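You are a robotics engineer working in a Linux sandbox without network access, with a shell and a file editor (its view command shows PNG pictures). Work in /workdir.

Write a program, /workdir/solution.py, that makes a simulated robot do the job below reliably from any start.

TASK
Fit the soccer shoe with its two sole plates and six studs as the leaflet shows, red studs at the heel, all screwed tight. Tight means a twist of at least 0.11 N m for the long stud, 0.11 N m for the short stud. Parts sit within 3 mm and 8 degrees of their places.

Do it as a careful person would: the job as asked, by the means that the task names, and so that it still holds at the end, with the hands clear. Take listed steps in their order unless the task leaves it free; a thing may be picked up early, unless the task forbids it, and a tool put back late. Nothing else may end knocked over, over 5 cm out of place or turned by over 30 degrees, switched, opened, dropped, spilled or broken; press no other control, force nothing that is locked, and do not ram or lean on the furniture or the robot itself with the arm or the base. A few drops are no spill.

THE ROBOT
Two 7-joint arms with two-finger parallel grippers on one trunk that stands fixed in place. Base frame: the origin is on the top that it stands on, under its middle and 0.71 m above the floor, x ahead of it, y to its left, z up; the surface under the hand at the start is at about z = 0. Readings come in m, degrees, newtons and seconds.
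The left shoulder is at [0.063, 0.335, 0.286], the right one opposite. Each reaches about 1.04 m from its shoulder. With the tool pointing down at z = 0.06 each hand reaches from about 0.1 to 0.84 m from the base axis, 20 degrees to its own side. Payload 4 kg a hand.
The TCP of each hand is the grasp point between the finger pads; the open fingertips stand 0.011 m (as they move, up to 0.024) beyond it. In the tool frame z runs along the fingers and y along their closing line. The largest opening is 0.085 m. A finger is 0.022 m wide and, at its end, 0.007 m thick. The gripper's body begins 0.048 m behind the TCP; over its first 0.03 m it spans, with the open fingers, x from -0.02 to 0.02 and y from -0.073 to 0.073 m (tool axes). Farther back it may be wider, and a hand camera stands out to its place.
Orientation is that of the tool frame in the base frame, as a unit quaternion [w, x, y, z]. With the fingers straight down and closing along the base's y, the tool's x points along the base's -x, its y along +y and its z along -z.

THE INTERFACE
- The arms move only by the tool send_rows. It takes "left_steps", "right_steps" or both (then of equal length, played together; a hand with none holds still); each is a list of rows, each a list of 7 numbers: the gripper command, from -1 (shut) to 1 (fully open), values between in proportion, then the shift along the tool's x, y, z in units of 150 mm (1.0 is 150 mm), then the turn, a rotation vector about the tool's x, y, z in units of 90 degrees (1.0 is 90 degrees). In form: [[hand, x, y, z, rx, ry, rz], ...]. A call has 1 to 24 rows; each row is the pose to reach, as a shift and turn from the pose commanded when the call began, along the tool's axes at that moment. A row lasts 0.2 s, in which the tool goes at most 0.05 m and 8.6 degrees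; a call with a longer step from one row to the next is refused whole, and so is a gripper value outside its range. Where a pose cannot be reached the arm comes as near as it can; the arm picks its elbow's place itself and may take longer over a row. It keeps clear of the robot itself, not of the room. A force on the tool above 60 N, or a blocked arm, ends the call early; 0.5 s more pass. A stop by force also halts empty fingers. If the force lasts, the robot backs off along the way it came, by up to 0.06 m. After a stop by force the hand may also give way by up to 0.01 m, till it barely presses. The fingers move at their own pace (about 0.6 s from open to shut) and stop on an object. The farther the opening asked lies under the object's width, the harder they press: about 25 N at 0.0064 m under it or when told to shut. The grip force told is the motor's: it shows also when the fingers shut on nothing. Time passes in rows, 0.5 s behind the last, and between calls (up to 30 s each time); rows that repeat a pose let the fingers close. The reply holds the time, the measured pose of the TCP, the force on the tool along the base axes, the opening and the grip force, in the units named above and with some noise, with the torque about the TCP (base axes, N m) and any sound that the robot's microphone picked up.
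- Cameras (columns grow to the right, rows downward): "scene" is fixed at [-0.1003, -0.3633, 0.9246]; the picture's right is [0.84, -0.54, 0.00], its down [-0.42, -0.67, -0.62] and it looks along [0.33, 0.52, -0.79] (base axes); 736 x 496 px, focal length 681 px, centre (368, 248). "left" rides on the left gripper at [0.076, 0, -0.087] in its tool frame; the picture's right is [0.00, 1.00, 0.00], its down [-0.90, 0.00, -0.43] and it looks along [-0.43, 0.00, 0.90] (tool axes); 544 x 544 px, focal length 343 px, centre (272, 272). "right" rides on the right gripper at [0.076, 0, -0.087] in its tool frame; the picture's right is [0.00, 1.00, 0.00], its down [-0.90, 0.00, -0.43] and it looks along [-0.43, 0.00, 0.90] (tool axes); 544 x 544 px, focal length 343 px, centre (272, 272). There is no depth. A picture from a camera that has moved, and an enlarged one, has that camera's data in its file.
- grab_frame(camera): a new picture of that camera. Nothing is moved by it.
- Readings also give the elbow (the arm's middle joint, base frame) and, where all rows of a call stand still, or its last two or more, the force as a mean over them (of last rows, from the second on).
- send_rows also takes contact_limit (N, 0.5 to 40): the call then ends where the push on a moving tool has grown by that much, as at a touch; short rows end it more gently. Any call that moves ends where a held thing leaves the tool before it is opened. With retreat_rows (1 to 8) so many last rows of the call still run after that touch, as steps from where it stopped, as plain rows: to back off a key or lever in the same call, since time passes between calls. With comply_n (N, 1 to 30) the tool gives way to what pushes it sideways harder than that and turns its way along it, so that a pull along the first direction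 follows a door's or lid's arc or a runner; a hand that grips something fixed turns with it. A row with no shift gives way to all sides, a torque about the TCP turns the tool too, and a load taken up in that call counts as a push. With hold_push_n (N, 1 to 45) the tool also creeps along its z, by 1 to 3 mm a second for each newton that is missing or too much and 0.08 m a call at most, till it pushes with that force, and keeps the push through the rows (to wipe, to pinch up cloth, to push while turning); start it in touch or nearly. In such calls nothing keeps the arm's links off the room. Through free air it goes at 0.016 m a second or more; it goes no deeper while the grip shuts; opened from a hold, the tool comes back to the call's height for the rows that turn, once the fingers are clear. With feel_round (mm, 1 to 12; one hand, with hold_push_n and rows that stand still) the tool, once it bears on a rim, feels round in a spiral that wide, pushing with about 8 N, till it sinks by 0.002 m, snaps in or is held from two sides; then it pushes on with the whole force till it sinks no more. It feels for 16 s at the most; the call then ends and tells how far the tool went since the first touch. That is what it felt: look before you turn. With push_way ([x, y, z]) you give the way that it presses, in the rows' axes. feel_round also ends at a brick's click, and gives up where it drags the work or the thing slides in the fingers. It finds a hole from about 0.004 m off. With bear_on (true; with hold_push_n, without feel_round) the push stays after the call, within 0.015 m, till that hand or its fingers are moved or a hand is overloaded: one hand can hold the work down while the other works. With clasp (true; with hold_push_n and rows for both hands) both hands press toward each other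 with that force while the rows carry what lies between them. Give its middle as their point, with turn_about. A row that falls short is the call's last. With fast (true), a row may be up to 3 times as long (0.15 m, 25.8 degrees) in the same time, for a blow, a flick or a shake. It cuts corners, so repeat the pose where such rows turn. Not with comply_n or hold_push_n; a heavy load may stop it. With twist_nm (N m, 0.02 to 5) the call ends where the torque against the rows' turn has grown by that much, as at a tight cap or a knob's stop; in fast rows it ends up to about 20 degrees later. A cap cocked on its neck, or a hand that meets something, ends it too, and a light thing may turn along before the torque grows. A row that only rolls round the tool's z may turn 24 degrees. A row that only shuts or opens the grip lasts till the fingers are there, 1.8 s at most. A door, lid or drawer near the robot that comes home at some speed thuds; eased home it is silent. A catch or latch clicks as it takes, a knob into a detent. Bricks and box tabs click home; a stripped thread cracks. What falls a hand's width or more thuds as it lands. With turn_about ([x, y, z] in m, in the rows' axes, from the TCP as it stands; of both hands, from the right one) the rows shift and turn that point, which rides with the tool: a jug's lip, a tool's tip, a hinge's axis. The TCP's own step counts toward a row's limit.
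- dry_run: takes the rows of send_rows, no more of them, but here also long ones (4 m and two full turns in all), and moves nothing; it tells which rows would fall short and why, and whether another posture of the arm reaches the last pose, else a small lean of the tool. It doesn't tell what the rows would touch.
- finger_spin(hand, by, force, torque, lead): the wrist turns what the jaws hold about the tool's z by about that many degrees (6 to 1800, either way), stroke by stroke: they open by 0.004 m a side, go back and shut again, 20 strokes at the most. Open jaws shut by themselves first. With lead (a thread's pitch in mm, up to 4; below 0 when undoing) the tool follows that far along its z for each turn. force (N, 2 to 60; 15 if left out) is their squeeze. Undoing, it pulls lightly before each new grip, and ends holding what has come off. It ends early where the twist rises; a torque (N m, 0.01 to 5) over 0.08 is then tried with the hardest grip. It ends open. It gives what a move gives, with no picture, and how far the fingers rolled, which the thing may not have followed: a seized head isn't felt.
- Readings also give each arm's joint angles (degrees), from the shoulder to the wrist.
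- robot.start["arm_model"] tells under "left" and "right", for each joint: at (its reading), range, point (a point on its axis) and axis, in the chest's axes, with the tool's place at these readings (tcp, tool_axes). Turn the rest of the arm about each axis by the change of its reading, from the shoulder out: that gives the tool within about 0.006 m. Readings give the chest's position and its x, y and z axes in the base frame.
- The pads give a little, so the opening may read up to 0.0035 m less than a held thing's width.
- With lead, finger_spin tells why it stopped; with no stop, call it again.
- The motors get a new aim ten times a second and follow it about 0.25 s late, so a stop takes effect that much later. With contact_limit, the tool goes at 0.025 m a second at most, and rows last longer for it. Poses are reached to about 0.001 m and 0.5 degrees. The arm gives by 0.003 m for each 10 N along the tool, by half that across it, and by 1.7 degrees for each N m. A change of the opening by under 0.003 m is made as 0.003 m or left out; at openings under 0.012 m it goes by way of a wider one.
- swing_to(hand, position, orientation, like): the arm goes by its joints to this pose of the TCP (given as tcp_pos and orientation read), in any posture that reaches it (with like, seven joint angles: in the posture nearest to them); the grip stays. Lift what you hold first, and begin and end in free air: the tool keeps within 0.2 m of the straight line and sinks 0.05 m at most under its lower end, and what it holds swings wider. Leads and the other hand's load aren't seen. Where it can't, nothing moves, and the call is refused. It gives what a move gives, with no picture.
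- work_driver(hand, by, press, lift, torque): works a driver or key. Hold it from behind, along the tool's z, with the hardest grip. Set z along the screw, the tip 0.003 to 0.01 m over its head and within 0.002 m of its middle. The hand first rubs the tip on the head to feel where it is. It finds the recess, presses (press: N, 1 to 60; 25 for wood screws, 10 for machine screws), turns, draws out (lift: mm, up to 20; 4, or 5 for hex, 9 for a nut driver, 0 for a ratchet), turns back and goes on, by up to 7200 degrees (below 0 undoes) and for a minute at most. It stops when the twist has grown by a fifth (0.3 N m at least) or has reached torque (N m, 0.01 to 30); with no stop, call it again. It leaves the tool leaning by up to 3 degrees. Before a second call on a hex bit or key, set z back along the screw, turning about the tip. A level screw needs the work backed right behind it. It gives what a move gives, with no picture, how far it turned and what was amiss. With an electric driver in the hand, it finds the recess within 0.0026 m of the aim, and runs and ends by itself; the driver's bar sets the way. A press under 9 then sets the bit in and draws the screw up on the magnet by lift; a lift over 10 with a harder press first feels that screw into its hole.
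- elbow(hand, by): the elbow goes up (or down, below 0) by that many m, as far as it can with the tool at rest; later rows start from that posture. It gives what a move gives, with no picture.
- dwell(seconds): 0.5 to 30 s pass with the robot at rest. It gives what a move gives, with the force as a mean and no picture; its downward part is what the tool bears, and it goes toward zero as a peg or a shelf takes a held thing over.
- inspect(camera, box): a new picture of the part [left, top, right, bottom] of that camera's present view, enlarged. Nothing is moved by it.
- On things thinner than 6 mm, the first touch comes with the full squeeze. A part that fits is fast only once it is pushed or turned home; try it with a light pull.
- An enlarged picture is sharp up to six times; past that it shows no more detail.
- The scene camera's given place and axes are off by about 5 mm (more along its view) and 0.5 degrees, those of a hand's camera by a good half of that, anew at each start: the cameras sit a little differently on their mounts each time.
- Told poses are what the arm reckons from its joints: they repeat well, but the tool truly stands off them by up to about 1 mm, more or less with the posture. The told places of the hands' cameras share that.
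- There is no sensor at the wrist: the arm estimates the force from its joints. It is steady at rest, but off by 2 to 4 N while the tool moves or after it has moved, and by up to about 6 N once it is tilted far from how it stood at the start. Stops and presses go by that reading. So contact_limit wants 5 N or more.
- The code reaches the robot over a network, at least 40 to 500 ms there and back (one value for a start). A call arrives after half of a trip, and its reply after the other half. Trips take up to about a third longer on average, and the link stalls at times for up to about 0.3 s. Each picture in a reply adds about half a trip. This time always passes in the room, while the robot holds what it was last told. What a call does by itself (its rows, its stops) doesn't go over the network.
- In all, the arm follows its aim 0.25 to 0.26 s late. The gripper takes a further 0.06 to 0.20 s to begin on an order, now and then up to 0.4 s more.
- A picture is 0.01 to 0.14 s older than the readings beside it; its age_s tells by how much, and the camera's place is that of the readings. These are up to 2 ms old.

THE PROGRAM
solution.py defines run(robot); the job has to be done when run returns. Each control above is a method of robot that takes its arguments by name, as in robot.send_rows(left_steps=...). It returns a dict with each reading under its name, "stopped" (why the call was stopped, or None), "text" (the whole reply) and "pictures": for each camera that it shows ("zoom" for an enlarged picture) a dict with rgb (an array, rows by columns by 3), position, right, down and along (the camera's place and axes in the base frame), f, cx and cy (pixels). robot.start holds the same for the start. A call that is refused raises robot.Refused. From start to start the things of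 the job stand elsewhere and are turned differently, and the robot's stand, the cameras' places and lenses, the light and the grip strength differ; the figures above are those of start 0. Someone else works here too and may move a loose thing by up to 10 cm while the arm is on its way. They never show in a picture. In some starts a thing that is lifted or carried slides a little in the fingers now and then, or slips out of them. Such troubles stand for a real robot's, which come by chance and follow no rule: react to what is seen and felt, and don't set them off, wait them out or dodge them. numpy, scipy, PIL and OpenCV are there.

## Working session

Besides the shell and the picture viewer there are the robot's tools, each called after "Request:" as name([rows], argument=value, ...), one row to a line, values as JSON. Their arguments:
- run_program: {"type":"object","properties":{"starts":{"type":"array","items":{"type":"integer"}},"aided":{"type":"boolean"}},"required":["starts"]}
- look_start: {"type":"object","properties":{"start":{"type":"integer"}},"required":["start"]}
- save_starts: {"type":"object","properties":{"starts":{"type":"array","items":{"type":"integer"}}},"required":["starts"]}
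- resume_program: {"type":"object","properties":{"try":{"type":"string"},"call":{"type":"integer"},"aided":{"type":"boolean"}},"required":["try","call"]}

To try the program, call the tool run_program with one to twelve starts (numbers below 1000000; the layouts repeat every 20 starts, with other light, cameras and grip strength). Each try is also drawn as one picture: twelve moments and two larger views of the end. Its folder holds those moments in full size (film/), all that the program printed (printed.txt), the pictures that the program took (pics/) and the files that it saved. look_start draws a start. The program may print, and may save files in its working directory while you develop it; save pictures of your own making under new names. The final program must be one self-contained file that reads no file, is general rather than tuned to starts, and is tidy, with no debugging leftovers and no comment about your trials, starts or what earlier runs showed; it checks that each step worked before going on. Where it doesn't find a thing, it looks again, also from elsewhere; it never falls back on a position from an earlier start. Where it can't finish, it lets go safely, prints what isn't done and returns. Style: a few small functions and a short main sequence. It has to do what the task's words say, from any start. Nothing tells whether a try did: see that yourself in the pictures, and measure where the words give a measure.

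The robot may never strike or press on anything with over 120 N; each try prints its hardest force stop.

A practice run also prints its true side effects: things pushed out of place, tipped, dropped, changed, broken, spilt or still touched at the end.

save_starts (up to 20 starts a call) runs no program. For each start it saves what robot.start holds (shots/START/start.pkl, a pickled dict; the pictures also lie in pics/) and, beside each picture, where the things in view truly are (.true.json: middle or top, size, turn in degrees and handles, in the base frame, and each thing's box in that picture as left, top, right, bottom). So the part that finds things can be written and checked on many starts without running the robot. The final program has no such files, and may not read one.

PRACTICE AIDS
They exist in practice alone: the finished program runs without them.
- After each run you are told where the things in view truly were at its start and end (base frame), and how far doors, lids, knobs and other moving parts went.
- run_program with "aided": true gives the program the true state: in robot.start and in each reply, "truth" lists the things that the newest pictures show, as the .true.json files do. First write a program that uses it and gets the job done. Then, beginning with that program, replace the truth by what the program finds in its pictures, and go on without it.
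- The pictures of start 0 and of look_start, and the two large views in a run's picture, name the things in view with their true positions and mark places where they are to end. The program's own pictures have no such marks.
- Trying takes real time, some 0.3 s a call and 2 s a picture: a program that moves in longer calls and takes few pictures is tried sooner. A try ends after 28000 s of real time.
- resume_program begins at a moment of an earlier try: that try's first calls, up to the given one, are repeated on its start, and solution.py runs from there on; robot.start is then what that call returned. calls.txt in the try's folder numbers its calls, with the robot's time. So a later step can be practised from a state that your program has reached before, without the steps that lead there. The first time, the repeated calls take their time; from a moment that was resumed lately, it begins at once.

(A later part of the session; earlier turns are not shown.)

```bash
cd /workdir; cat src/c_xstud.py src/d_arm.py src/e_room.py
```

```text
def find_board(pictures, guess):
    """The pose of the work board, from a rough guess."""
    guesses = [search(BOARD, guess @ frame(turn=Z * turn), pictures, 0.06, step=2 * MM)
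               for turn in np.arange(-12, 12.1, 1.5)]
    pose = max(guesses, key=lambda guess: guess[1])[0]
    for reach in (8 * MM, 3 * MM):
        pose = track(BOARD, pose, pictures, (8, 8, 0.01, 0.001, 0.001, 1), reach)
    return pose


def roundness(picture, radius):
    """For each pixel, how well edges run all round it at this radius, as they do round a stud."""
    down, across = np.mgrid[-int(1.3 * radius):int(1.3 * radius) + 1, -int(1.3 * radius):int(1.3 * radius) + 1]
    out = (across + 1j * down + 1e-6) / radius
    band = np.exp(-((np.abs(out) - 0.95) / 0.3) ** 4) / radius / 2 / np.pi

    def gather(kernel):
        return fftconvolve(picture.edges(), kernel[::-1, ::-1], 'same')

    facing = np.abs(out) ** 2 / out ** 2
    halves = [gather(band * facing * (1 + np.cos(np.angle(out) - angle))).real for angle in np.arange(8) * np.pi / 4]
    return cv2.GaussianBlur(np.min(halves, 0) - 0.5 * np.abs(gather(band)), (0, 0), 1.5)


@dataclass(eq=False)
class Sign:
    """How strongly a loose part seems to be at a place."""
    strength: float
    part: object
    at: np.ndarray


def stud_signs(picture, point):
    """Signs of studs on the level of this point: a red spot, or a round one that shines."""
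    radius = STUD_WIDTH / 2 / picture.pixel_size(point)
    colour, grey = picture.orangeness(), np.log(picture.rgb.mean(2) + 12)
    disc, ring = ring_kernel(0, 0.7 * radius), ring_kernel(1.5 * radius, 2 * radius)
    red = cv2.filter2D(colour, -1, disc) - cv2.filter2D(colour, -1, ring)
    shine = np.sqrt(np.abs(cv2.filter2D(grey ** 2, -1, disc) - cv2.filter2D(grey, -1, disc) ** 2))
    metal = roundness(picture, radius) * np.minimum(shine / 0.12, 1) * (red < 0.3)
    for stud, strength in ((RED_STUD, 2 * red - 0.4), (GREY_STUD, metal)):
        for row, column in np.argwhere((strength == maximum_filter(strength, int(3 * radius))) & (strength > 0.25)):
            yield Sign(strength[row, column], stud, picture.on_level((column, row), point[2]))


def stud_guesses(stud, foot, pictures):
    """For each way to lie: its support, and its best pose near this foot point."""
    steps = np.arange(-16, 16.1, 0.5) * MM
    shifts = np.stack(np.meshgrid(steps, steps, [0], indexing='ij'), -1)[:, :, 0]
    for tilt in (0, 24, 48, 70, 90, 112, 140, 160, 180):
        for way in circle(max(1, round(18 * np.sin(np.radians(tilt))))):
            pose = frame(foot - Z * stud.lowest(frame(turn=way * tilt)), way * tilt)
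            scores = [picture.scores(stud, pose, pose[:3, 3] + shifts, 0.6 * MM) for picture in pictures]
            joint = sum(maximum_filter(score, 9) + 0.3 * score for score in scores)
            yield joint.max(), frame(shifts.reshape(-1, 3)[joint.argmax()]) @ pose


def find_stud(stud, foot, pictures, ground):
    """The pose of a stud that rests near this foot point, however it lies, or None."""
    guesses = sorted(stud_guesses(stud, foot, pictures), key=lambda guess: -guess[0])[:10]
    fits = [reconcile(stud, pose, pictures, 3 * MM, (1, 1, 1, 12, 12, 0.01)) for _, pose in guesses]
    pose, views = max(fits, key=lambda fit: evidence(stud, *fit))
    pixels = views[0].project(pose[:3, 3] + circle(24) * 4 * MM)
    red = np.median(map_coordinates(views[0].orangeness(), pixels.T[::-1], order=1)) > 0.5
    if agreement(stud, pose, views) > 0.72 and red == (stud is RED_STUD):
        return settle(stud, pose, pictures, views, ground)
    return None

# ---------------------------------------------------------------- the arms

CLEAR_HEIGHT = 0.25
FULL_OPENING = 0.085
SPARE_OPENING = 10 * MM
SWIVELS = np.array([0, -12, 12, -24, 24, -36, 36])


class Setback(Exception):
    """A step didn't work out."""


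class NoWay(Setback):
    """The robot found no way to a pose."""


def fingertips(opening):
    """How far the fingertips stand beyond the TCP at this opening."""
    return np.sqrt(57.15 ** 2 - (opening / MM / 2 - 5.1) ** 2) * MM - 32.9 * MM


def ball_joint(turns, small):
    """The roll, pitch and roll angles that give these turns, one of the rolls being kept small."""
    matrix = turns.as_matrix()
    first = np.arctan2(matrix[:, 1, 2], matrix[:, 0, 2] + 1e-9)
    rest = (Rotation.from_rotvec(np.outer(-first, Z)) * turns).as_matrix()
    angles = np.degrees([first, np.arctan2(rest[:, 0, 2], rest[:, 2, 2]), np.arctan2(rest[:, 1, 0], rest[:, 1, 1])]).T
    return np.where(np.abs(angles[:, [small]]) > 100, angles * [1, -1, 1] + [180, 0, 180], angles)


def yaw_of(tool):
    return heading(tool[:3, 1]) - 90


def aloft(tool):
    return raised(tool, max(CLEAR_HEIGHT - tool[2, 3], 0))


def alike(pose, other, distance, angle):
    return norm((pose - other)[:3, 3]) < distance and norm(turn_of(inverse(pose) @ other)) < angle


class Arm:
    """One arm with its gripper and camera."""

    def __init__(self, robot, side):
        self.robot, self.side = robot, side
        self.reply = robot.start
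        self.grip, self.load, self.barred, self.tried = 1.0, None, [], []
        model = robot.start['arm_model'][side]
        joints = np.array([*model['point'][1::2], model['tcp']]) + robot.start['chest position']
        self.shoulder, self.links, self.ranges = joints[0], norm(np.diff(joints, axis=0)), np.array(model['range'])
        mirror = -np.sign(model['axis'][0][2])
        self.senses = np.array([-mirror, 1, mirror, 1, mirror, 1, mirror])
        self.correction = np.eye(4)
        first = Picture(robot.start['pictures'][side], self.correction)
        self.mount, self.focal, self.width = inverse(self.pose) @ first.told, first.focal, first.rgb.shape[1]

    def reading(self, name):
        return np.array(self.reply[f'{self.side}_{name}'])

    @property
    def pose(self):
        pose = frame(self.reading('tcp_pos'))
        pose[:3, :3] = Rotation.from_quat(np.roll(self.reading('orientation'), -1)).as_matrix()
        return pose

    @property
    def opening(self):
        return float(self.reading('gripper_width'))

    def aim_opening(self, opening):
        """The opening that the next moves ask for."""
        self.grip = float(np.clip(2 * opening / FULL_OPENING - 1, -1, 1))

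    def rows(self, poses):
        steps = [inverse(self.pose) @ pose for pose in poses]
        return {f'{self.side}_steps': [[float(v) for v in (self.grip, *step[:3, 3] / 0.15, *turn_of(step) / 90)]
                                       for step in steps]}

    def send(self, poses, **options):
        self.reply = self.robot.send_rows(**self.rows(poses), **options)
        return self.reply['stopped']

    def move(self, *goals, step=0.045, **options):
        """Go straight from goal to goal. Returns why the robot stopped early, if it did."""
        poses, last = [], self.pose
        for goal in goals:
            shift, turn = (inverse(last) @ goal)[:3, 3], turn_of(inverse(last) @ goal)
            count = int(max(norm(shift) / step, norm(turn) / 8.2)) + 1
            poses += [frame(apply(last, shift * k / count) - last[:3, 3]) @ last @ frame(turn=turn * k / count)
                      for k in range(1, count + 1)]
            last = goal
        for first in range(0, len(poses), 24):
            if self.send(poses[first:first + 24], **options):
                break
        return self.reply['stopped']

    def go(self, *goals, **options):
        """A move that has to arrive."""
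        self.move(*goals, **options)
        self.confirm(goals[-1])

    def confirm(self, goal):
        if self.load and not self.holding:
            raise Setback(f'the {self.load.part.name} slipped out of the fingers')
        if not alike(self.pose, goal, 6 * MM, 4):
            raise Setback(f'the {self.side} hand did not get to {goal[:3, 3].round(2)}')

    @property
    def holding(self):
        return self.load is not None and self.opening > self.load.width - 5 * MM

    def set_opening(self, opening):
        self.aim_opening(opening)
        if abs(opening - self.opening) > 2 * MM:
            self.send([self.pose])

    def spin(self, **options):
        self.reply = self.robot.finger_spin(hand=self.side, **options)
        self.aim_opening(self.opening)

    def rest(self, seconds=0.5):
        self.reply = self.robot.dwell(seconds=seconds)

    def postures(self, pose):
        """Joint angles for this pose, near enough to plan with; one row for each of SWIVELS."""
        upper, lower, hand = self.links
        wrist = apply(pose, -Z * hand) - self.shoulder
        bend = np.arccos(np.clip((wrist @ wrist - upper ** 2 - lower ** 2) / (2 * upper * lower), -1, 1))
        lift = np.arccos(wrist[2] / norm(wrist)) - np.arctan2(lower * np.sin(bend), upper + lower * np.cos(bend))
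        arm = (Rotation.from_rotvec(np.outer(SWIVELS, wrist / norm(wrist)), degrees=True)
               * Rotation.from_euler('ZY', [np.radians(heading(wrist)), lift]))
        hand = (arm * Rotation.from_euler('Y', bend)).inv() * Rotation.from_matrix(pose[:3, :3])
        angles = np.column_stack([ball_joint(arm, 2), np.full(len(SWIVELS), np.degrees(bend)), ball_joint(hand, 0)])
        return wrap((angles + [0, 0, 0, 0, 0, 0, 180]) * self.senses)

    def posture(self, pose):
        """The easiest posture for this pose, and its strain: 1 where a joint is at its end."""
        postures = self.postures(pose)
        strains = np.abs((postures - self.ranges.mean(1)) / np.ptp(self.ranges, axis=1) * 2).max(1)
        best = (np.maximum(strains, 0.84) + np.abs(SWIVELS) / 250).argmin()
        return postures[best], strains[best]

    def reaches(self, pose):
        angles, strain = self.posture(pose)
        return strain < 0.95 and angles[3] > 20 and not any(alike(pose, bad, 0.05, 25) for bad in self.barred)

    def yaw_at(self, point, wrist_turn=0.0):
        """The hand's yaw over this point that has the last joint turned so far from its middle."""
        return heading(point - self.shoulder) + 180 - wrist_turn * self.senses[6]

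    @property
    def wrist_turn(self):
        return self.reading('joint angles')[6]

    def can_go(self, goal):
        """Whether the robot itself finds the straight way to the goal within reach."""
        return 'fall short' not in self.robot.dry_run(**self.rows([goal]))['text']

    def swing(self, goal):
        """To a pose in free air, by the joints, which also brings the elbow back on top."""
        try:
            self.reply = self.robot.swing_to(
                hand=self.side, position=goal[:3, 3].tolist(), like=self.posture(goal)[0].tolist(),
                orientation=np.roll(Rotation.from_matrix(goal[:3, :3]).as_quat(), 1).tolist())
        except self.robot.Refused:
            return False
        self.confirm(goal)
        return True

    def rise(self):
        """Straight up to the clear height; at the end of its reach the arm also draws in."""
        for share in (0, 0.1):
            if self.pose[2, 3] < CLEAR_HEIGHT - 0.015:
                self.move(frame((self.shoulder - self.pose[:3, 3]) * [share, share, 0]) @ aloft(self.pose))
                self.confirm(self.pose)
        if self.pose[2, 3] < CLEAR_HEIGHT - 0.015:
            raise Setback(f'the {self.side} hand did not get up')

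    def travel(self, goal, **options):
        """Up, across and down to the goal. A pose that the robot refuses is not planned again."""
        self.rise()
        ahead = self.shoulder * [1, 0.6, 1] + [0.25, 0, 0.08]
        detour = tool_pose(ahead, self.yaw_at(ahead, np.clip(self.wrist_turn, -100, 100)))
        across = self.swing(aloft(goal)) or (self.swing(detour) and self.swing(aloft(goal)))
        if not across or (goal[2, 3] < CLEAR_HEIGHT and not self.can_go(goal)):
            self.barred.append(aloft(goal))
            raise NoWay(f'the {self.side} hand found no way to {goal[:3, 3].round(2)}')
        if goal[2, 3] < CLEAR_HEIGHT:
            self.go(goal, **options)

    def park(self):
        """Out to the arm's own side, where it leaves the bench and the view free."""
        at = np.array([*self.shoulder[:2] + [0.26, 0.2 * np.sign(self.shoulder[1])], 0.33])
        if norm(self.pose[:3, 3] - at) > 0.02:
            self.travel(tool_pose(at, self.yaw_at(at, np.clip(self.wrist_turn, -100, 100))))

    def viewpoint(self, target, yaw, lean, distance):
        """The pose that has the target this far off in the free upper part of the picture."""
        pose = tool_pose((0, 0, 0), yaw, lean)
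        return frame(target - apply(pose @ self.mount, np.array([0, -0.2, 0.98]) * distance)) @ pose

    def look(self, points=None, margin=0.0):
        """A picture from this hand, enlarged round the points if there are any."""
        if points is None:
            return Picture(self.robot.grab_frame(camera=self.side)['pictures'][self.side], self.correction)
        seen = apply(inverse(self.pose @ self.mount @ self.correction), np.atleast_2d(points))
        pixels = seen[:, :2] / seen[:, 2:] * self.focal + self.width / 2
        size = np.ptp(pixels, axis=0).max() + 2 * margin * self.focal / seen[:, 2].min()
        size = int(np.clip(size, self.width / 6 + 1, self.width))
        left, top = (int(v) for v in np.clip((pixels.min(0) + pixels.max(0) - size) / 2, 0, self.width - size))
        reply = self.robot.inspect(camera=self.side, box=[left, top, left + size, top + size])
        return Picture(reply['pictures']['zoom'], self.correction)

    def pose_in(self, picture):
        """Where the tool stood when this picture was taken."""
        return picture.told @ inverse(self.mount)


# ---------------------------------------------------------------- room for the hand

@functools.cache
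def hand_points(opening):
    """Points that fill the hand's outline at this opening, in the tool's frame."""
    half, tip = opening / MM / 2, fingertips(opening) / MM
    boxes = [(-11, 11, half, half + 7.5, tip - 38, tip), (-8, 8, half, half + 14.5, tip - 42, tip - 5),
             (-14, 14, half, half + 31, tip - 60, tip - 42), (-20, 20, 20, 60, -55, tip - 60),
             (-20, 20, 20, 64 + half / 4, -90, -55), (62, 99, 0, 14, -116, -83), (-54, -40, 0, 20, -121, -81),
             (50, 73, 0, 46, -178, -143)]
    points = []
    for box in boxes:
        sides = [np.linspace(low, high, int((high - low) / 11) + 2) for low, high in zip(box[::2], box[1::2])]
        grid = np.array(list(itertools.product(*sides)))
        points += [grid, grid * [1, -1, 1]]
    points += [circle(16) * (38 if back < 200 else 48) - Z * back for back in range(92, 340, 22)]
    return np.vstack(points) * MM


def headroom(tool, width, ground):
    """How far the hand may sink as it takes or leaves a thing this wide; its body stays well clear."""
    points = np.vstack([hand_points(width), hand_points(width + SPARE_OPENING)])
    placed = apply(tool, points)
    return (placed[:, 2] - ground(placed) - 6 * MM * (points[:, 2] < -0.02)).min()


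def strip(pose, start, end, radius, top):
    """An obstacle: all within radius of a line in a pose's own level, up to a height."""
    return [*apply(pose, [*start, 0])[:2], *apply(pose, [*end, 0])[:2], radius, top]


def pillar(at, radius, top):
    return [*at[:2], *at[:2], radius, top]


def shoe_strips(shoe):
    top = SOLE_TOP + 0.022
    return [strip(shoe, (-0.106, 0), (0, 0), 0.041, top), strip(shoe, (0.03, 0), (0.075, 0), 0.054, top),
            strip(shoe, (0.1, 0), (0.108, 0), 0.038, top)]


def stand_strips(shoe):
    return [strip(shoe, (-0.113, side), (0.085, side), 0.026, 0.018) for side in (-0.031, 0.031)]


def lug_strip(shoe, plate):
    radius = plate.lug_size.min() / 2
    middle, half = plate.handle[:2], plate.lug_size / 2 - radius
    return strip(shoe @ plate.seat, middle - half, middle + half, radius, SOLE_TOP + LUG_TOP)


def clearance(points, obstacles):
    """For each point, how far it is from the nearest obstacle."""
    obstacles = np.array(obstacles)
    start, line = obstacles[:, 0] + 1j * obstacles[:, 1], (obstacles[:, 2:4] - obstacles[:, :2]) @ [1, 1j]
    offset = (points[..., :2] @ [1, 1j])[..., None] - start
    share = np.clip((offset * line.conj()).real / (np.abs(line) ** 2 + 1e-12), 0, 1)
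    return np.maximum(np.abs(offset - share * line) - obstacles[:, 4], points[..., 2:] - obstacles[:, 5]).min(-1)
```

```bash
cd /workdir; cat src/f_bench.py src/g_hand.py
```

```text
# ---------------------------------------------------------------- the bench

@dataclass(eq=False)
class Plan:
    """A way to do something: where an arm goes first, with what opening, and what follows there."""
    merit: float
    arm: Arm
    pose: np.ndarray
    opening: float
    then: object = None


class Bench:
    """The two arms and what is known of the things before them."""

    def __init__(self, robot):
        self.arms = [Arm(robot, side) for side in ('left', 'right')]
        self.shoe, self.board = None, None
        self.shoe_by_arm, self.loose, self.fitted, self.started = {}, [], [], set()
        self.daring = 0.0

    def use(self, arm):
        """Make this the working arm; the other one gets out of its way."""
        self.arm, self.shoe = arm, self.shoe_by_arm.get(arm, self.shoe)
        for other in self.arms:
            if other is not arm:
                other.park()
        return arm

    def follow(self, plans, purpose):
        """Set out on the best plan for which the robot finds a way; returns that plan.

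        If there is none, later plans may reach farther toward the back of the bench, feeling their way.
        """
        options = {'contact_limit': 10} if self.daring else {}
        for plan in sorted(plans, key=lambda plan: -plan.merit):
            if plan.merit > -np.inf and plan.arm.reaches(aloft(plan.pose)):
                self.use(plan.arm).rise()
                plan.arm.set_opening(plan.opening)
                with contextlib.suppress(NoWay):
                    plan.arm.travel(plan.pose, **options)
                    return plan
        self.daring += 0.025
        raise Setback(f'there is no {purpose} within reach')

    def post(self, number):
        return apply(self.shoe, POST_PLACES[number])

    def shift_shoe(self, by):
        """The shoe stands loose and may creep while it is worked on."""
        self.shoe_by_arm = {arm: frame(by * [1, 1, 0]) @ shoe for arm, shoe in self.shoe_by_arm.items()}
        self.shoe = self.shoe_by_arm[self.arm]

    def note(self, sign):
        if all(norm(known.at - sign.at) > 12 * MM or known.strength < sign.strength for known in self.loose):
            self.forget(sign.at, 12 * MM)
            self.loose.append(sign)

    def forget(self, at, radius):
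        self.loose = [known for known in self.loose if norm(known.at - at) > radius]

    def on_sole(self, points):
        return (points[..., 2] > SOLE_TOP - 0.02) & (clearance(points * [1, 1, 0], shoe_strips(self.shoe)) < 0)

    def ground(self, points):
        """The height of what lies under these points."""
        plates = sum(plate.covers(self.shoe @ plate.seat, points) for plate in self.fitted)
        return np.where(self.on_sole(points), SOLE_TOP + PLATE_THICKNESS * plates,
                        BOARD_TOP * BOARD.covers(self.board, points))

    def fittings(self, near):
        """What stands up from the sole, save a bare post at this point."""
        studs = [pillar(self.post(number), 9 * MM, SOLE_TOP + 25 * MM) for number in self.started]
        posts = [pillar(post, 2.5 * MM, SOLE_TOP + 10 * MM) for post in apply(self.shoe, POST_PLACES)
                 if norm((post - near)[:2]) > 7 * MM]
        return studs + posts + [lug_strip(self.shoe, plate) for plate in self.fitted]

    def obstacles(self, near=-Z):
        """All that a hand working at this point has to keep off; the thing at the point is left out."""
        shoe = self.fittings(near) if self.on_sole(near) else shoe_strips(self.shoe) + stand_strips(self.shoe)
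        robot = [pillar((0, 0), 0.048, 0.05), [-0.1, 0, 0.025, 0, 0.035, 0.11], pillar((-0.03, 0), 0.035, 1),
                 *(pillar(arm.shoulder, 0.065, 0.4) for arm in self.arms)]
        back = max(self.shoe[0, 3] + 0.11, near[0] + 0.045) + self.daring + 1
        clutter = [[back + far, -2, back + far, 2, 1, top] for far, top in ((0, 0.17), (0.04, 0.25), (0.08, 0.4))]
        return shoe + robot + clutter + [pillar(sign.at, 8 * MM, sign.at[2] + 0.015) for sign in self.loose
                                         if sign.strength > 0.7 and norm(sign.at - near) > 0.014]

    def room(self, tool, opening, near=-Z):
        """The least gap between the hand at this pose and its surroundings."""
        return clearance(apply(tool, hand_points(opening)), self.obstacles(near)).min()

    def ease(self, arm, *poses):
        """A plan's merit apart from room: no change of arms, and all joints well within their range."""
        if not all(arm.reaches(pose) and arm.reaches(aloft(pose)) for pose in poses):
            return -np.inf
        swing = np.abs(arm.posture(aloft(poses[0]))[0] - arm.reading('joint angles')).max()
        return 3 * (arm is self.arm) - 8 * sum(arm.posture(pose)[1] ** 6 for pose in poses) - swing / 80

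    def hidden(self, point, eye, radius=0.0):
        """The share of a place that is not free, or has something tall between it and the eye."""
        ends = point + circle(6 if radius else 1)[:, None] * radius
        sights = ends + np.linspace(0, 1, 40)[:, None] ** 2 * (eye - ends)
        return np.mean(clearance(sights, self.obstacles(point)).min(1) < 4 * MM)

    def view_plans(self, target, leans, distance, radius):
        for arm, yaw, slant in itertools.product(self.arms, range(0, 360, 15), (0, -16, 16, 30)):
            poses = [arm.viewpoint(target, yaw, min(lean + slant, 21), distance) for lean in leans]
            if all(self.room(pose, FULL_OPENING, target) > 0.01 for pose in poses):
                hidden = sum(self.hidden(target, apply(pose, arm.mount[:3, 3]), radius) for pose in poses)
                merit = self.ease(arm, *poses) - 30 * hidden - abs(slant) / 3
                yield Plan(merit, arm, poses[0], FULL_OPENING, poses[1:])

    def watch(self, target, leans, distance, radius=0.0):
        """Take the easiest hand through views of the target; yields its arm at each of them."""
        plan = self.follow(self.view_plans(target, leans, distance, radius), f'view of {target.round(2)}')
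        yield plan.arm
        for pose in plan.then:
            plan.arm.travel(pose)
            yield plan.arm

    def two_views(self, target, margin, radius=0.0):
        return [arm.look(target, margin) for arm in self.watch(target, (-31, 3), 0.35, radius)]

    def lookouts(self):
        """Spots that cover the bench between them; the first two cover the front of the shoe."""
        steps = ((-0.14, 0.18), (-0.14, -0.18), (0.02, -0.2), (0.02, 0.2), (-0.1, 0.42), (-0.1, -0.42), (-0.14, 0))
        return [np.array([*(self.shoe[:2, 3] + step), 0.01]) for step in steps]

    @property
    def sole(self):
        return self.shoe[:3, 3] + Z * 0.01


def spot_shoe(bench):
    """The shoe's rough pose, looked for from one place after another."""
    arm = bench.use(bench.arms[0])
    for x, y, yaw in ((0.33, 0.05, 0), (0.3, -0.1, 0), (0.33, 0.2, 30), (0.25, 0.05, 90), (0.38, 0, 0)):
        arm.travel(tool_pose((x, y, 0.4), yaw))
        shoe = find_shoe(arm.look())
        if shoe is not None:
            return shoe
    raise Setback('the shoe was not found')


def calibrate(bench, arm):
    """Learn how this hand's camera really sits, and the shoe's pose, from views of the posts."""
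    bench.use(arm)
    middle, posts = apply(bench.shoe, -X * 0.024), apply(bench.shoe, POST_PLACES)
    side = 1 if arm.wrist_turn > 0 else -1
    pictures, poses, mounts = [], [], []
    for turn, lean in ((100, 12), (35, -25), (-35, 0), (-100, -15), (-60, 8), (0, -12), (70, -5)):
        view = arm.viewpoint(middle, arm.yaw_at(middle, side * turn), lean, 0.26)
        if len(pictures) < 4 and arm.reaches(aloft(view)) and arm.reaches(view):
            arm.travel(view)
            arm.rest()
            picture = arm.look(posts, 0.025)
            mounts.append(inverse(arm.mount) @ inverse(arm.pose) @ picture.told)
            pose = find_shoe(picture)
            if pose is not None and alike(pose, bench.shoe, 18 * MM, 4):
                pictures.append(picture)
                poses.append(pose)
    if len(pictures) < 3:
        raise Setback(f'the {arm.side} camera did not see the posts well')
    arm.mount = arm.mount @ frame(np.mean(mounts, 0)[:3, 3], np.mean([turn_of(mount) for mount in mounts], 0))
    arm.correction, bench.shoe = solve_camera(pictures, poses)
    bench.shoe_by_arm[arm] = bench.shoe


def locate_shoe(bench):
    bench.shoe, bench.shoe_by_arm = spot_shoe(bench), {}
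    for arm in bench.arms:
        calibrate(bench, arm)


def survey(bench, spot):
    """Look over the level round a spot and note the signs of studs; returns the pictures."""
    arm, pictures = next(bench.watch(spot, [-14], 0.45 - spot[2] / 3)), []
    for step in itertools.product((-0.09, 0.09), (-0.09, 0.09), [0]):
        pictures.append(arm.look(spot + step, 0.125))
        for sign in stud_signs(pictures[-1], spot + step):
            if (np.abs(sign.at - spot - step).max() < 0.105 and sign.at[2] - bench.ground(sign.at) < 0.02
                    and not bench.hidden(sign.at, pictures[-1].eye)):
                bench.note(sign)
    return pictures


def locate_board(bench):
    """Find the work board, which lies under the shoe and along it, and the studs that lie about."""
    bench.board = frame(bench.shoe[:3, 3] * [1, 1, 0] - X * 0.04, Z * heading(bench.shoe[:3, 0]))
    pictures = [picture for spot in bench.lookouts()[:2] for picture in survey(bench, spot)]
    bench.board = find_board(pictures, bench.board)


# ---------------------------------------------------------------- taking and leaving

HOVER = 35 * MM
MISSES = np.vstack([np.zeros((2, 3)), circle(4) * 1.5 * MM])


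@dataclass
class Load:
    """A part in the fingers: its pose in the tool's frame and its width between the pads."""
    part: object
    held: np.ndarray
    width: float


def grasp_plan(bench, merit, arm, middle, grasp, width, *later):
    """The plan for a grasp and the later poses; one with a hidden view or one that was tried before comes last."""
    hover = raised(grasp, HOVER)
    merit += bench.ease(arm, grasp, *later)
    if merit > -np.inf:
        merit -= 30 * sum(alike(grasp, other, 0.01, 25) for other in arm.tried)
        merit -= 120 * bench.hidden(middle, apply(hover, arm.mount[:3, 3]))
    return Plan(merit, arm, hover, width + SPARE_OPENING, later)


def approach(grasp, width):
    """The poses that lead to a grasp. Where the fingers hardly span the part, one goes first and lines it up."""
    if width + SPARE_OPENING < FULL_OPENING:
        return [grasp]
    pad = Y * FULL_OPENING / 2 + Z * fingertips(FULL_OPENING)
    rolled = grasp @ frame(pad, X * 10) @ frame(-pad)
    return [rolled @ frame(Y * 4 * MM), rolled @ frame(-Y * 2 * MM), grasp @ frame(-Y * 2 * MM)]


def shut_on(arm, part, pose, poses, width):
    """Feel the way through these poses and shut the fingers on the part that is at pose."""
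    for goal in poses:
        arm.move(goal, goal, contact_limit=7)
        if (inverse(goal) @ arm.pose)[2, 3] < -2 * MM:
            raise Setback(f'the fingers met something at the {part.name}')
    arm.move(goal)
    arm.set_opening(0)
    if abs(arm.opening + MM - width) > 3 * MM:
        raise Setback(f'the fingers did not shut on the {part.name}')
    held = inverse(arm.pose) @ pose
    arm.load = Load(part, frame(-Y * apply(held, part.handle)[1]) @ held, width)


def pick(bench, part, pose, plans):
    """Take the part that was seen at pose, by the best of these plans; returns that plan."""
    plan = bench.follow(plans, f'grip on the {part.name}')
    arm, grasp, width = plan.arm, raised(plan.pose, -HOVER), plan.opening - SPARE_OPENING
    arm.tried.append(grasp)
    picture = arm.look(pose[:3, 3], part.radius + 10 * MM)
    seen = track(part, search(part, pose, [picture], 4 * MM)[0], [picture], (0.5, 0.5, 0.5, 0.3, 0.3, 1))
    sight = seen[:3, 3] - picture.eye
    seen = frame(sight * (pose - seen)[2, 3] / sight[2]) @ seen
    if agreement(part, seen, [picture]) < 0.5:
        raise Setback(f'the {part.name} is no longer where it was')
    poses = approach(frame((seen - pose)[:3, 3]) @ grasp, width)
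    arm.go(raised(poses[0], 22 * MM))
    shut_on(arm, part, seen, poses, width)
    bench.forget(pose[:3, 3], part.radius)
    return plan


def visible_part(load):
    """The held part, less that stretch of a plate's outline which lies behind the fingers."""
    part = copy.copy(load.part)
    if isinstance(part, Plate):
        rim = apply(load.held, part.rim)
        shows = (rim[:, 0] > 0) | (np.abs(rim[:, 1]) > load.width / 2 + 20 * MM)
        part.rim, part.outward = part.rim[shows], part.outward[shows]
    return part


def slid_pose(part, expected, tool, picture):
    """The best fit for a held part that may have slid and turned between the pads."""
    handle = apply(expected, part.handle)
    sight = (handle - picture.eye) / norm(handle - picture.eye)
    guesses = [search(part, frame(sight * depth * MM) @ turned(expected, handle, tool[:3, 1] * turn), [picture],
                      10 * MM, [np.cross(sight, tool[:3, 1])]) for depth in (0, -4, 4) for turn in range(-28, 29, 4)]
    fits = []
    for pose, _ in sorted(guesses, key=lambda guess: -guess[1])[:6]:
        for reach in (MM + part.radius / 25, 0.8 * MM):
            pivot = frame(apply(pose, part.handle) - tool[:3, 3]) @ tool
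            pose = track(part, pose, [picture], (2, 1, 2, 2, 4, 1.3), reach, pivot)
        slide = inverse(expected) @ pose
        fits.append((evidence(part, pose, [picture]) - norm(slide[:3, 3]) / (2 * MM) - norm(turn_of(slide)) / 6, pose))
    return max(fits, key=lambda fit: fit[0])[1]


def check_load(arm, *also):
    """See how the load sits in the fingers now; returns the picture, which also shows these points."""
    part, middle = visible_part(arm.load), (arm.pose @ arm.load.held)[:3, 3]
    picture = arm.look([middle, *also], part.radius + 8 * MM)
    tool = arm.pose_in(picture)
    seen = expected = tool @ arm.load.held
    for reach in (MM + part.radius / 25, 0.8 * MM):
        seen = track(part, seen, [picture], (1, 1, 0.01, 0.01, 0.01, 1), reach)
    slid = slid_pose(part, expected, tool, picture)
    share = 0.85 if abs((seen - expected)[:3, 3] @ tool[:3, 0]) < MM else 1.03
    if evidence(part, seen, [picture]) < share * evidence(part, slid, [picture]):
        seen = slid
    if agreement(part, seen, [picture]) < 0.5:
        raise Setback(f'the {part.name} sits askew in the fingers')
    arm.load.held = inverse(tool) @ seen
    return picture


def let_go(arm):
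    """Open the fingers just enough to be clear of what they held."""
    arm.set_opening(max(arm.opening, STUD_WIDTH) + SPARE_OPENING)
    arm.load = None


def landings(load):
    """For each lean of the hand over level ground: how well the load comes to rest, and the tool's offset."""
    for lean in (-62, -55, -48, -40, -30, -20, -10, 0, 10, 20, 30, 40):
        tool = tool_pose((0, 0, 0), 0, lean)
        pose = tool @ load.held
        drop = max(load.part.lowest(pose) - headroom(tool, load.width, level_ground), 0)
        tilt = tilt_of(pose)
        merit = -tilt / 5 if tilt < 30 else -15 - abs(tilt - 90) / 3 if 70 < tilt < 106 else -50
        foot = [*pose[:2, 3], load.part.lowest(pose) - drop]
        yield merit - 0.8 * drop / MM - abs(lean) / 20, frame(-np.array(foot)) @ tool


def free_spots(bench, part):
    """Places on the board with room all round for this part."""
    steps = np.array(list(itertools.product(np.arange(-0.24, 0.25, 0.04), np.arange(-0.09, 0.1, 0.03), [BOARD_TOP])))
    spots = apply(bench.board, steps[(np.abs(steps[:, :2]) + part.radius + 0.015 < BOARD.size / 2).all(1)])
    return spots[clearance(spots, bench.obstacles()) > part.radius + 0.035]


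def put_plans(bench, arm, load):
    """Ways for this arm to leave the load on the board, as upright as it can be got and handy for both arms."""
    ways = sorted(landings(load), key=lambda landing: -landing[0])[:3]
    for spot in free_spots(bench, load.part):
        awkward = sum(not other.reaches(aloft(tool_pose(spot, other.yaw_at(spot)))) for other in bench.arms)
        for (merit, offset), yaw in itertools.product(ways, range(0, 360, 30)):
            tool = frame(spot, Z * yaw) @ offset
            room = bench.room(tool, load.width + SPARE_OPENING)
            if room > 0.01:
                yield Plan(merit + min(room, 0.03) / 0.01 + bench.ease(arm, tool) - 9 * awkward,
                           arm, raised(tool, 15 * MM), 0)


def put_down(bench):
    """Set the load down on a free spot of the board."""
    arm = bench.arm
    plan = bench.follow(put_plans(bench, arm, arm.load), f'free spot for the {arm.load.part.name}')
    arm.move(raised(plan.pose, -16 * MM), contact_limit=6, step=3 * MM)
    bench.note(Sign(3, arm.load.part, (arm.pose @ arm.load.held)[:3, 3]))
    let_go(arm)
    arm.rest()
    arm.go(raised(arm.pose, 0.03))


def free_hand(bench):
    """Leave what is still held and lift the hand clear."""
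    if bench.arm.holding:
        put_down(bench)
    else:
        let_go(bench.arm)
    bench.arm.rise()
```

```bash
cd /workdir; cat src/h_plates.py src/i_studs.py src/z_main.py
```

```text
# ---------------------------------------------------------------- the plates

def locate_plate(bench, plate):
    """The plate's pose, looked for beside its end of the shoe first, then on the sole and then all round."""
    def wanted(at):
        if at[2] > SOLE_TOP:
            return bench.on_sole(at)
        over = picture.on_level(picture.project(at), SOLE_TOP)
        return at[0] < bench.shoe[0, 3] + 0.15 and not bench.on_sole(over)

    end = apply(bench.shoe, X * 0.22 * np.sign(plate.seat[0, 3])) * [1, 1, 0] + Z * 0.01
    for spot in (end, bench.sole, *bench.lookouts()):
        picture = next(bench.watch(spot, [-12], 0.36)).look()
        pose = spot_plate(plate, picture, spot[2] - 4 * MM, wanted)
        if pose is not None:
            pictures = bench.two_views(apply(pose, Z * 8 * MM), plate.radius + 0.015, 0.03)
            pose = find_plate(plate, pose, pictures, bench.ground)
        if pose is not None:
            bench.forget(pose[:3, 3], plate.radius + 5 * MM)
            return pose
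    raise Setback(f'the {plate.name} was not found')


def lug_hold(plate, quarter, lean=0):
    """The tool's pose in the plate's frame as it holds the lug, and the width between the pads."""
    width = plate.lug_size[1 - quarter % 2]
    tips = plate.handle + Z * (PLATE_THICKNESS + 2 * MM + 11 * MM * abs(np.sin(np.radians(lean))))
    return tool_pose(tips, 90 * quarter, lean) @ frame(-Z * fingertips(width)), width


def edge_hold(plate, quarter, lean):
    """The same for a plate that lies upside down and is held by its long edges."""
    width = plate.size[1]
    tips = frame(plate.handle / 3 + Z * (PLATE_THICKNESS + 4 * MM), X * 180)
    return tips @ tool_pose((0, 0, 0), 90 * quarter, lean) @ frame(-Z * fingertips(width)), width


def plate_plans(bench, plate, pose):
    """Ways to take the plate: by its lug, so that it can be brought to its seat, or by its edges."""
    upright = tilt_of(pose) < 90
    for quarter, lean in itertools.product(range(0, 4, 1 if upright else 2), range(-24, 25, 6)):
        hold, width = (lug_hold if upright else edge_hold)(plate, quarter, lean)
        lift = max(1.5 * MM - headroom(pose @ hold, width, bench.ground), 0)
        grasp, later = raised(pose @ hold, lift), [bench.shoe @ plate.seat @ hold] if upright else []
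        room = min(bench.room(tool, width + SPARE_OPENING, pose[:3, 3]) for tool in approach(grasp, width))
        merit = min(room, 0.012) / MM - abs(lean) / 4 - width * upright / 0.01 - lift / MM
        for arm in bench.arms if room > 0 and lift < 3.5 * MM else ():
            yield grasp_plan(bench, merit, arm, pose[:3, 3] + Z * 0.01, grasp, width, *later)


def openness(bench, plate, pose, shift):
    """How far into the open this shift leads the plate; it can't go up the board's edge."""
    path = np.outer(np.linspace(0.2, 1, 5), shift)
    climb = plate.lowest(pose, bench.ground) - min(plate.lowest(frame(step) @ pose, bench.ground) for step in path)
    room = np.minimum(clearance((pose[:3, 3] + path) * [1, 1, 0], bench.obstacles(pose[:3, 3])), 0.1)
    return room.mean() + room[-1] - (climb > 3 * MM)


def strokes(bench, plate, pose):
    """Strokes that push the plate from behind or draw it along under the fingertips: merit, start and shift."""
    middle, rim = pose[:3, 3], apply(pose, plate.rim) - pose[:3, 3]
    for way, length in itertools.product(circle(16), (0.04, 0.07)):
        gain = openness(bench, plate, pose, way * length) - openness(bench, plate, pose, np.zeros(3))
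        if gain > 5 * MM:
            behind, shift = middle + way * ((rim @ way).min() - 0.02), way * (length + 0.012)
            behind[2] = bench.ground(np.linspace(behind, behind + shift, 9)).max() + 1.5 * MM
            yield gain / (4 * MM) - 6, middle - Z * 5 * MM, way * length
            if behind[2] < (middle + rim[(rim @ way).argmin()])[2] + PLATE_THICKNESS * pose[2, 2].clip(0) - MM:
                yield gain / (4 * MM), behind, shift


def shove_plans(bench, plate, pose):
    for (merit, start, shift), yaw, lean in itertools.product(strokes(bench, plate, pose), range(0, 360, 30),
                                                              range(-45, 31, 15)):
        tool = tool_pose(start, yaw, lean) @ frame(-X * np.sign(lean) * 11 * MM - Z * fingertips(0))
        room = min(bench.room(frame(shift * share) @ tool, 0, pose[:3, 3]) for share in (0, 0.5, 1))
        for arm in bench.arms if room > 2 * MM else ():
            again = sum(alike(tool, other, 0.02, 180) for other in arm.tried)
            ease = bench.ease(arm, tool, frame(shift) @ tool) + min(room, 0.01) / MM - abs(lean) / 10
            yield Plan(merit + ease - 15 * again, arm, raised(tool, HOVER), 0, shift)


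def shove_plate(bench, plate, pose):
    """Get a plate that can't be taken where it lies into the open, with the fingers shut."""
    plan = bench.follow(shove_plans(bench, plate, pose), f'way to shift the {plate.name}')
    arm, start = plan.arm, raised(plan.pose, -HOVER)
    arm.tried.append(start)
    if arm.move(start, contact_limit=7, step=3 * MM):
        arm.move(frame(plan.then) @ arm.pose, step=4 * MM, hold_push_n=8, push_way=(-arm.pose[2, :3]).tolist())
    else:
        arm.move(frame(plan.then) @ start, contact_limit=10)
    arm.move(frame(Z * 0.03 - plan.then / 15) @ arm.pose)


def turn_over(bench):
    """Pass a plate that is held by its edges to the other hand, which takes it by the lug."""
    giver, taker = sorted(bench.arms, key=lambda arm: arm is not bench.arm)
    plate, back = giver.load.part, frame(-Z * 0.1)

    def merit(meeting):
        shown, (hold, _) = meeting
        return (bench.ease(giver, shown @ inverse(giver.load.held))
                + bench.ease(taker, shown @ hold, shown @ hold @ back, bench.shoe @ plate.seat @ hold))

    middle = frame((bench.shoe[0, 3], 0, 0.33), X * 90 * np.sign(giver.shoulder[1]))
    shown, (hold, width) = max(itertools.product([middle @ frame(turn=Z * turn) for turn in range(0, 360, 30)],
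                                                 [lug_hold(plate, quarter) for quarter in (1, 3)]), key=merit)
    giver.travel(shown @ inverse(giver.load.held))
    check_load(giver)
    shown = giver.pose @ giver.load.held
    taker.set_opening(width + SPARE_OPENING)
    taker.travel(shown @ hold @ back)
    taker.go(shown @ hold @ frame(-Z * 22 * MM))
    try:
        shut_on(taker, plate, shown, [shown @ hold], width)
    finally:
        leaver = giver if taker.holding else taker
        let_go(leaver)
        leaver.move(leaver.pose @ back, contact_limit=10)
    bench.use(taker)


def lower_plate(arm, seat):
    """Bring the held plate down over the posts; returns whether it came to lie on the sole."""
    for height in (22 * MM, 16 * MM):
        goal = raised(seat, height) @ inverse(arm.load.held)
        arm.go(goal, goal)
        check_load(arm)
    goal = seat @ inverse(arm.load.held)
    arm.go(raised(goal, 12 * MM), raised(goal, 12 * MM))
    touched = arm.move(raised(goal, -8 * MM), contact_limit=7, step=1.5 * MM)
    return touched and arm.holding and (arm.pose - goal)[2, 3] < 4 * MM


def lay_plate(arm, seat):
    """Lay the held plate over its posts, let go and see that it lies flat in its place."""
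    plate = arm.load.part
    arm.travel(raised(seat, 45 * MM) @ inverse(arm.load.held))
    check_load(arm)
    if not any(lower_plate(arm, frame(miss) @ seat) for miss in MISSES):
        raise Setback(f'the {plate.name} did not go over the posts')
    let_go(arm)
    arm.go(raised(arm.pose, 0.06))
    picture = arm.look(seat[:3, 3], plate.radius + 8 * MM)
    seen = track(plate, seat, [picture], (2, 2, 2, 1, 1, 3), 2 * MM)
    if agreement(plate, seen, [picture]) < 0.5 or not alike(seen, seat, 4 * MM, 4):
        raise Setback(f'the {plate.name} does not lie in its place')


def fit_plate(bench, plate):
    pose = locate_plate(bench, plate)
    if not alike(pose, bench.shoe @ plate.seat, 2.5 * MM, 4):
        plans = list(plate_plans(bench, plate, pose))
        if all(plan.merit < -25 for plan in plans) and not bench.on_sole(pose[:3, 3]):
            shove_plate(bench, plate, pose)
            raise Setback(f'the {plate.name} had to be shifted into the open first')
        pick(bench, plate, pose, plans)
        if tilt_of(pose) > 90:
            turn_over(bench)
        lay_plate(bench.arm, bench.shoe @ plate.seat)
    bench.fitted.append(plate)

# ---------------------------------------------------------------- the studs

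FIRST_TURN = 256


def locate_stud(bench, stud):
    """The pose of a loose stud of this kind, first of all one on the sole; if no sign holds, the search goes on."""
    for spot in (None, *bench.lookouts()):
        if spot is not None:
            survey(bench, spot)
        signs = [sign for sign in bench.loose if sign.part is stud]
        for sign in sorted(signs, key=lambda sign: (not bench.on_sole(sign.at), -sign.strength)):
            pictures = bench.two_views(sign.at, 0.045)
            bench.forget(sign.at, MM)
            pose = find_stud(stud, sign.at * [1, 1, 0] + Z * bench.ground(sign.at), pictures, bench.ground)
            if pose is not None:
                bench.note(Sign(3, stud, pose[:3, 3]))
                return pose
    raise Setback(f'no {stud.name} was found')


def stud_grasps(bench, pose):
    """Ways to take a stud across its waist, as deep as the ground allows: the merit and the tool's pose."""
    middle, axis, tilt = pose[:3, 3], pose[:3, 2], tilt_of(pose)
    if 8 < tilt < 172:
        yaws, leans = heading(axis) + np.array([0, 180]), range(-30, 31, 5)
    else:
        yaws, leans = range(0, 360, 15), range(-24, 25, 8)
    for yaw, lean, offset in itertools.product(yaws, leans, (0, -3.5, 3.5, -6.5, 6.5)):
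        grasp = tool_pose(middle, yaw, lean) @ frame(X * offset * MM + Z * (5 * MM - fingertips(STUD_WIDTH)))
        lift = max(2 * MM - headroom(grasp, STUD_WIDTH, bench.ground), 0) / np.cos(np.radians(lean))
        grasp = grasp @ frame(-Z * lift)
        room = bench.room(grasp, STUD_WIDTH + SPARE_OPENING, middle) if lift < 3.3 * MM else 0
        if room > MM:
            yield -max(14 - room / MM, 0) ** 2 / 16 - lift / MM - offset ** 2 / 7 - abs(lean) / 10, grasp


def first_turn(arm, post, held):
    """The tool's poses as it turns a held stud, seated upright on this post, through the wrist's range."""
    tool = tool_pose((0, 0, 0), arm.yaw_at(post) + FIRST_TURN / 2)
    tool = frame(turn=np.degrees(np.cross((tool @ held)[:3, 2], Z))) @ tool
    tool = frame(post + Z * (PLATE_THICKNESS + 5 * MM) - (tool @ held)[:3, 3]) @ tool
    return [turned(tool, post, -Z * angle) for angle in range(0, FIRST_TURN + 1, 8)]


def stud_plans(bench, stud, pose, post):
    """Ways to take the stud: those that lead straight to the post, and those that lead to a better footing."""
    for merit, grasp in stud_grasps(bench, pose):
        load = Load(stud, inverse(grasp) @ pose, STUD_WIDTH)
        slant, landing = 180 - tilt_of(load.held), max(merit for merit, _ in landings(load))
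        for arm in bench.arms:
            yield grasp_plan(bench, merit + landing, arm, pose[:3, 3], grasp, STUD_WIDTH)
            if slant < 6:
                turn = first_turn(arm, post, load.held)[::16]
                yield grasp_plan(bench, merit - slant / 2 + 100, arm, pose[:3, 3], grasp, STUD_WIDTH, *turn)


def aim_at_post(arm, post):
    """Hold the stud over the post and look at both; returns where the post really stands."""
    goal = raised(first_turn(arm, post, arm.load.held)[0], 32 * MM)
    arm.go(goal, goal)
    picture = check_load(arm, post)
    if tilt_of(arm.load.held) < 168:
        raise Setback(f'the {arm.load.part.name} has turned in the fingers')
    seen = search(POST_END, frame(post), [picture], 4 * MM, step=0.2 * MM)[0]
    seen = track(POST_END, seen, [picture], (1, 1, 0.01, 0.01, 0.01, 0.01), 0.6 * MM)
    return seen[:3, 3] if agreement(POST_END, seen, [picture]) > 0.6 else post


def stands_pull(arm):
    """Try the held stud with a light pull; if the thread holds it, let go."""
    low = arm.pose
    arm.move(raised(low, 6 * MM), contact_limit=12, step=MM)
    caught = arm.holding and (arm.pose - low)[2, 3] < 2.5 * MM
    if caught:
        arm.move(raised(arm.pose, -2 * MM))
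        let_go(arm)
    return caught


def catch_thread(bench, number):
    """Set the held stud on the post and give it a first turn, till it stands a light pull."""
    arm = bench.arm
    for miss in MISSES:
        arm.travel(raised(first_turn(arm, bench.post(number), arm.load.held)[0], 32 * MM))
        bench.shift_shoe(aim_at_post(arm, bench.post(number)) - bench.post(number))
        post = bench.post(number) + miss
        start = first_turn(arm, post, arm.load.held)[0]
        arm.go(raised(start, 10 * MM), raised(start, 10 * MM))
        arm.move(raised(start, 2 * MM), contact_limit=6, step=1.5 * MM)
        arm.move(*(turned(arm.pose, post, -Z * angle) for angle in range(8, FIRST_TURN + 1, 8)), hold_push_n=5)
        if stands_pull(arm):
            return
    raise Setback(f'the {arm.load.part.name} did not catch the thread')


def start_stud(bench, stud, number):
    """Fetch a stud and start it on this post; one that lies or stands on its head is first set on its foot."""
    for _ in range(6):
        pose = locate_stud(bench, stud)
        plan = pick(bench, stud, pose, stud_plans(bench, stud, pose, bench.post(number)))
        if norm(pose[:3, 3] - bench.post(number) - Z * 13 * MM) < 8 * MM and stands_pull(plan.arm):
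            return
        if plan.then:
            return catch_thread(bench, number)
        put_down(bench)
    raise Setback(f'the {stud.name} did not come to stand')


def post_plans(bench, post):
    """Ways to bring an empty hand over a post."""
    for arm in bench.arms:
        turn = first_turn(arm, post, frame(Z * 0.02, X * 180))[::16]
        yield Plan(bench.ease(arm, *turn), arm, raised(turn[1], HOVER), STUD_WIDTH + SPARE_OPENING)


def stud_gap(bench, stud, number):
    """Look at a started stud from above; returns how far it stands off the plate."""
    arm, seat = bench.arm, frame(bench.post(number) + Z * (PLATE_THICKNESS + 5 * MM))
    arm.go(raised(arm.pose, max(seat[2, 3] + 45 * MM - arm.pose[2, 3], 0)))
    view = tool_pose(seat[:3, 3] + Z * 45 * MM, yaw_of(arm.pose))
    arm.go(view, view)
    picture = arm.look(seat[:3, 3], stud.radius + 14 * MM)
    seen = search(stud, raised(seat, 2 * MM), [picture], 10 * MM)[0]
    for reach in (MM, 0.6 * MM):
        seen = track(stud, seen, [picture], (2, 2, 2, 1, 1, 0.01), reach)
    if agreement(stud, seen, [picture]) < 0.65:
        bench.started.discard(number)
        raise Setback(f'the {stud.name} is not on its post')
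    if norm((seen - seat)[:2, 3]) > 1.5 * MM:
        bench.shift_shoe((seen - seat)[:3, 3])
    return (seen - seat)[2, 3]


def tighten(bench, stud, number):
    """Screw a started stud down until it has stood the full twist twice in a row.

    The twist asked for is well over the 0.11 N m of the task; it is eased a little where the pads slip.
    """
    arm, rolled, stops = bench.arm, 0, 0
    grasp = bench.post(number) + Z * (PLATE_THICKNESS + 3 * MM + fingertips(STUD_WIDTH))
    arm.set_opening(STUD_WIDTH + SPARE_OPENING)
    while stops < 2:
        arm.go(tool_pose(grasp, yaw_of(arm.pose)), contact_limit=8)
        arm.spin(by=max(min(2300 - rolled, 1100), 200), torque=0.17 if rolled < 2700 else 0.14, lead=0.1)
        rolled += arm.reply['fingers rolled']
        stops = stops + 1 if arm.reply['stopped'] else 0
        if rolled > 3800 or (stops and 'twist' not in arm.reply['stopped']):
            raise Setback(f'the {stud.name} did not get tight')
        grasp[:2] = arm.pose[:2, 3]


def fit_stud(bench, stud, number):
    if number not in bench.started:
        start_stud(bench, stud, number)
        bench.started.add(number)
    else:
        bench.follow(post_plans(bench, bench.post(number)), f'place over post {number + 1}')
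    stud_gap(bench, stud, number)
    tighten(bench, stud, number)
    if stud_gap(bench, stud, number) > 2.5 * MM:
        raise Setback(f'the {stud.name} does not sit on the plate')


# ---------------------------------------------------------------- the job

def check_sole(bench):
    """Look the sole over: a stud may have dropped on it, or the shoe may have been moved."""
    if FOREFOOT_PLATE in bench.fitted:
        survey(bench, bench.sole)
    elif bench.board is not None:
        seen = find_shoe(next(bench.watch(bench.sole, [-12], 0.32)).look())
        if len(bench.shoe_by_arm) < 2 or (seen is not None and not alike(seen, bench.shoe, 8 * MM, 3)):
            locate_shoe(bench)


def stand_back(bench):
    free_hand(bench)
    bench.arm.park()


def attempt(bench, action, *arguments):
    """Do a step, beginning it anew after each setback; returns whether it worked."""
    bench.daring = 0.0
    for arm in bench.arms:
        arm.barred.clear()
    for setbacks in range(12):
        try:
            if setbacks:
                free_hand(bench)
                check_sole(bench)
            action(bench, *arguments)
            return True
        except (Setback, bench.arm.robot.Refused) as setback:
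            print(f'Setback: {setback}')
    return False


def run(robot):
    bench = Bench(robot)
    steps = [('finding the shoe', locate_shoe), ('looking over the bench', locate_board),
             *((f'fitting the {plate.name}', fit_plate, plate) for plate in (HEEL_PLATE, FOREFOOT_PLATE)),
             *((f'screwing a {stud.name} on post {number + 1}', fit_stud, stud, number)
               for number, stud in enumerate([RED_STUD] * 2 + [GREY_STUD] * 4))]
    while steps and attempt(bench, *steps[0][1:]):
        del steps[0]
    attempt(bench, stand_back)
    print('Not done: ' + ', '.join(step[0] for step in steps) if steps else 'The shoe is fitted.')
```

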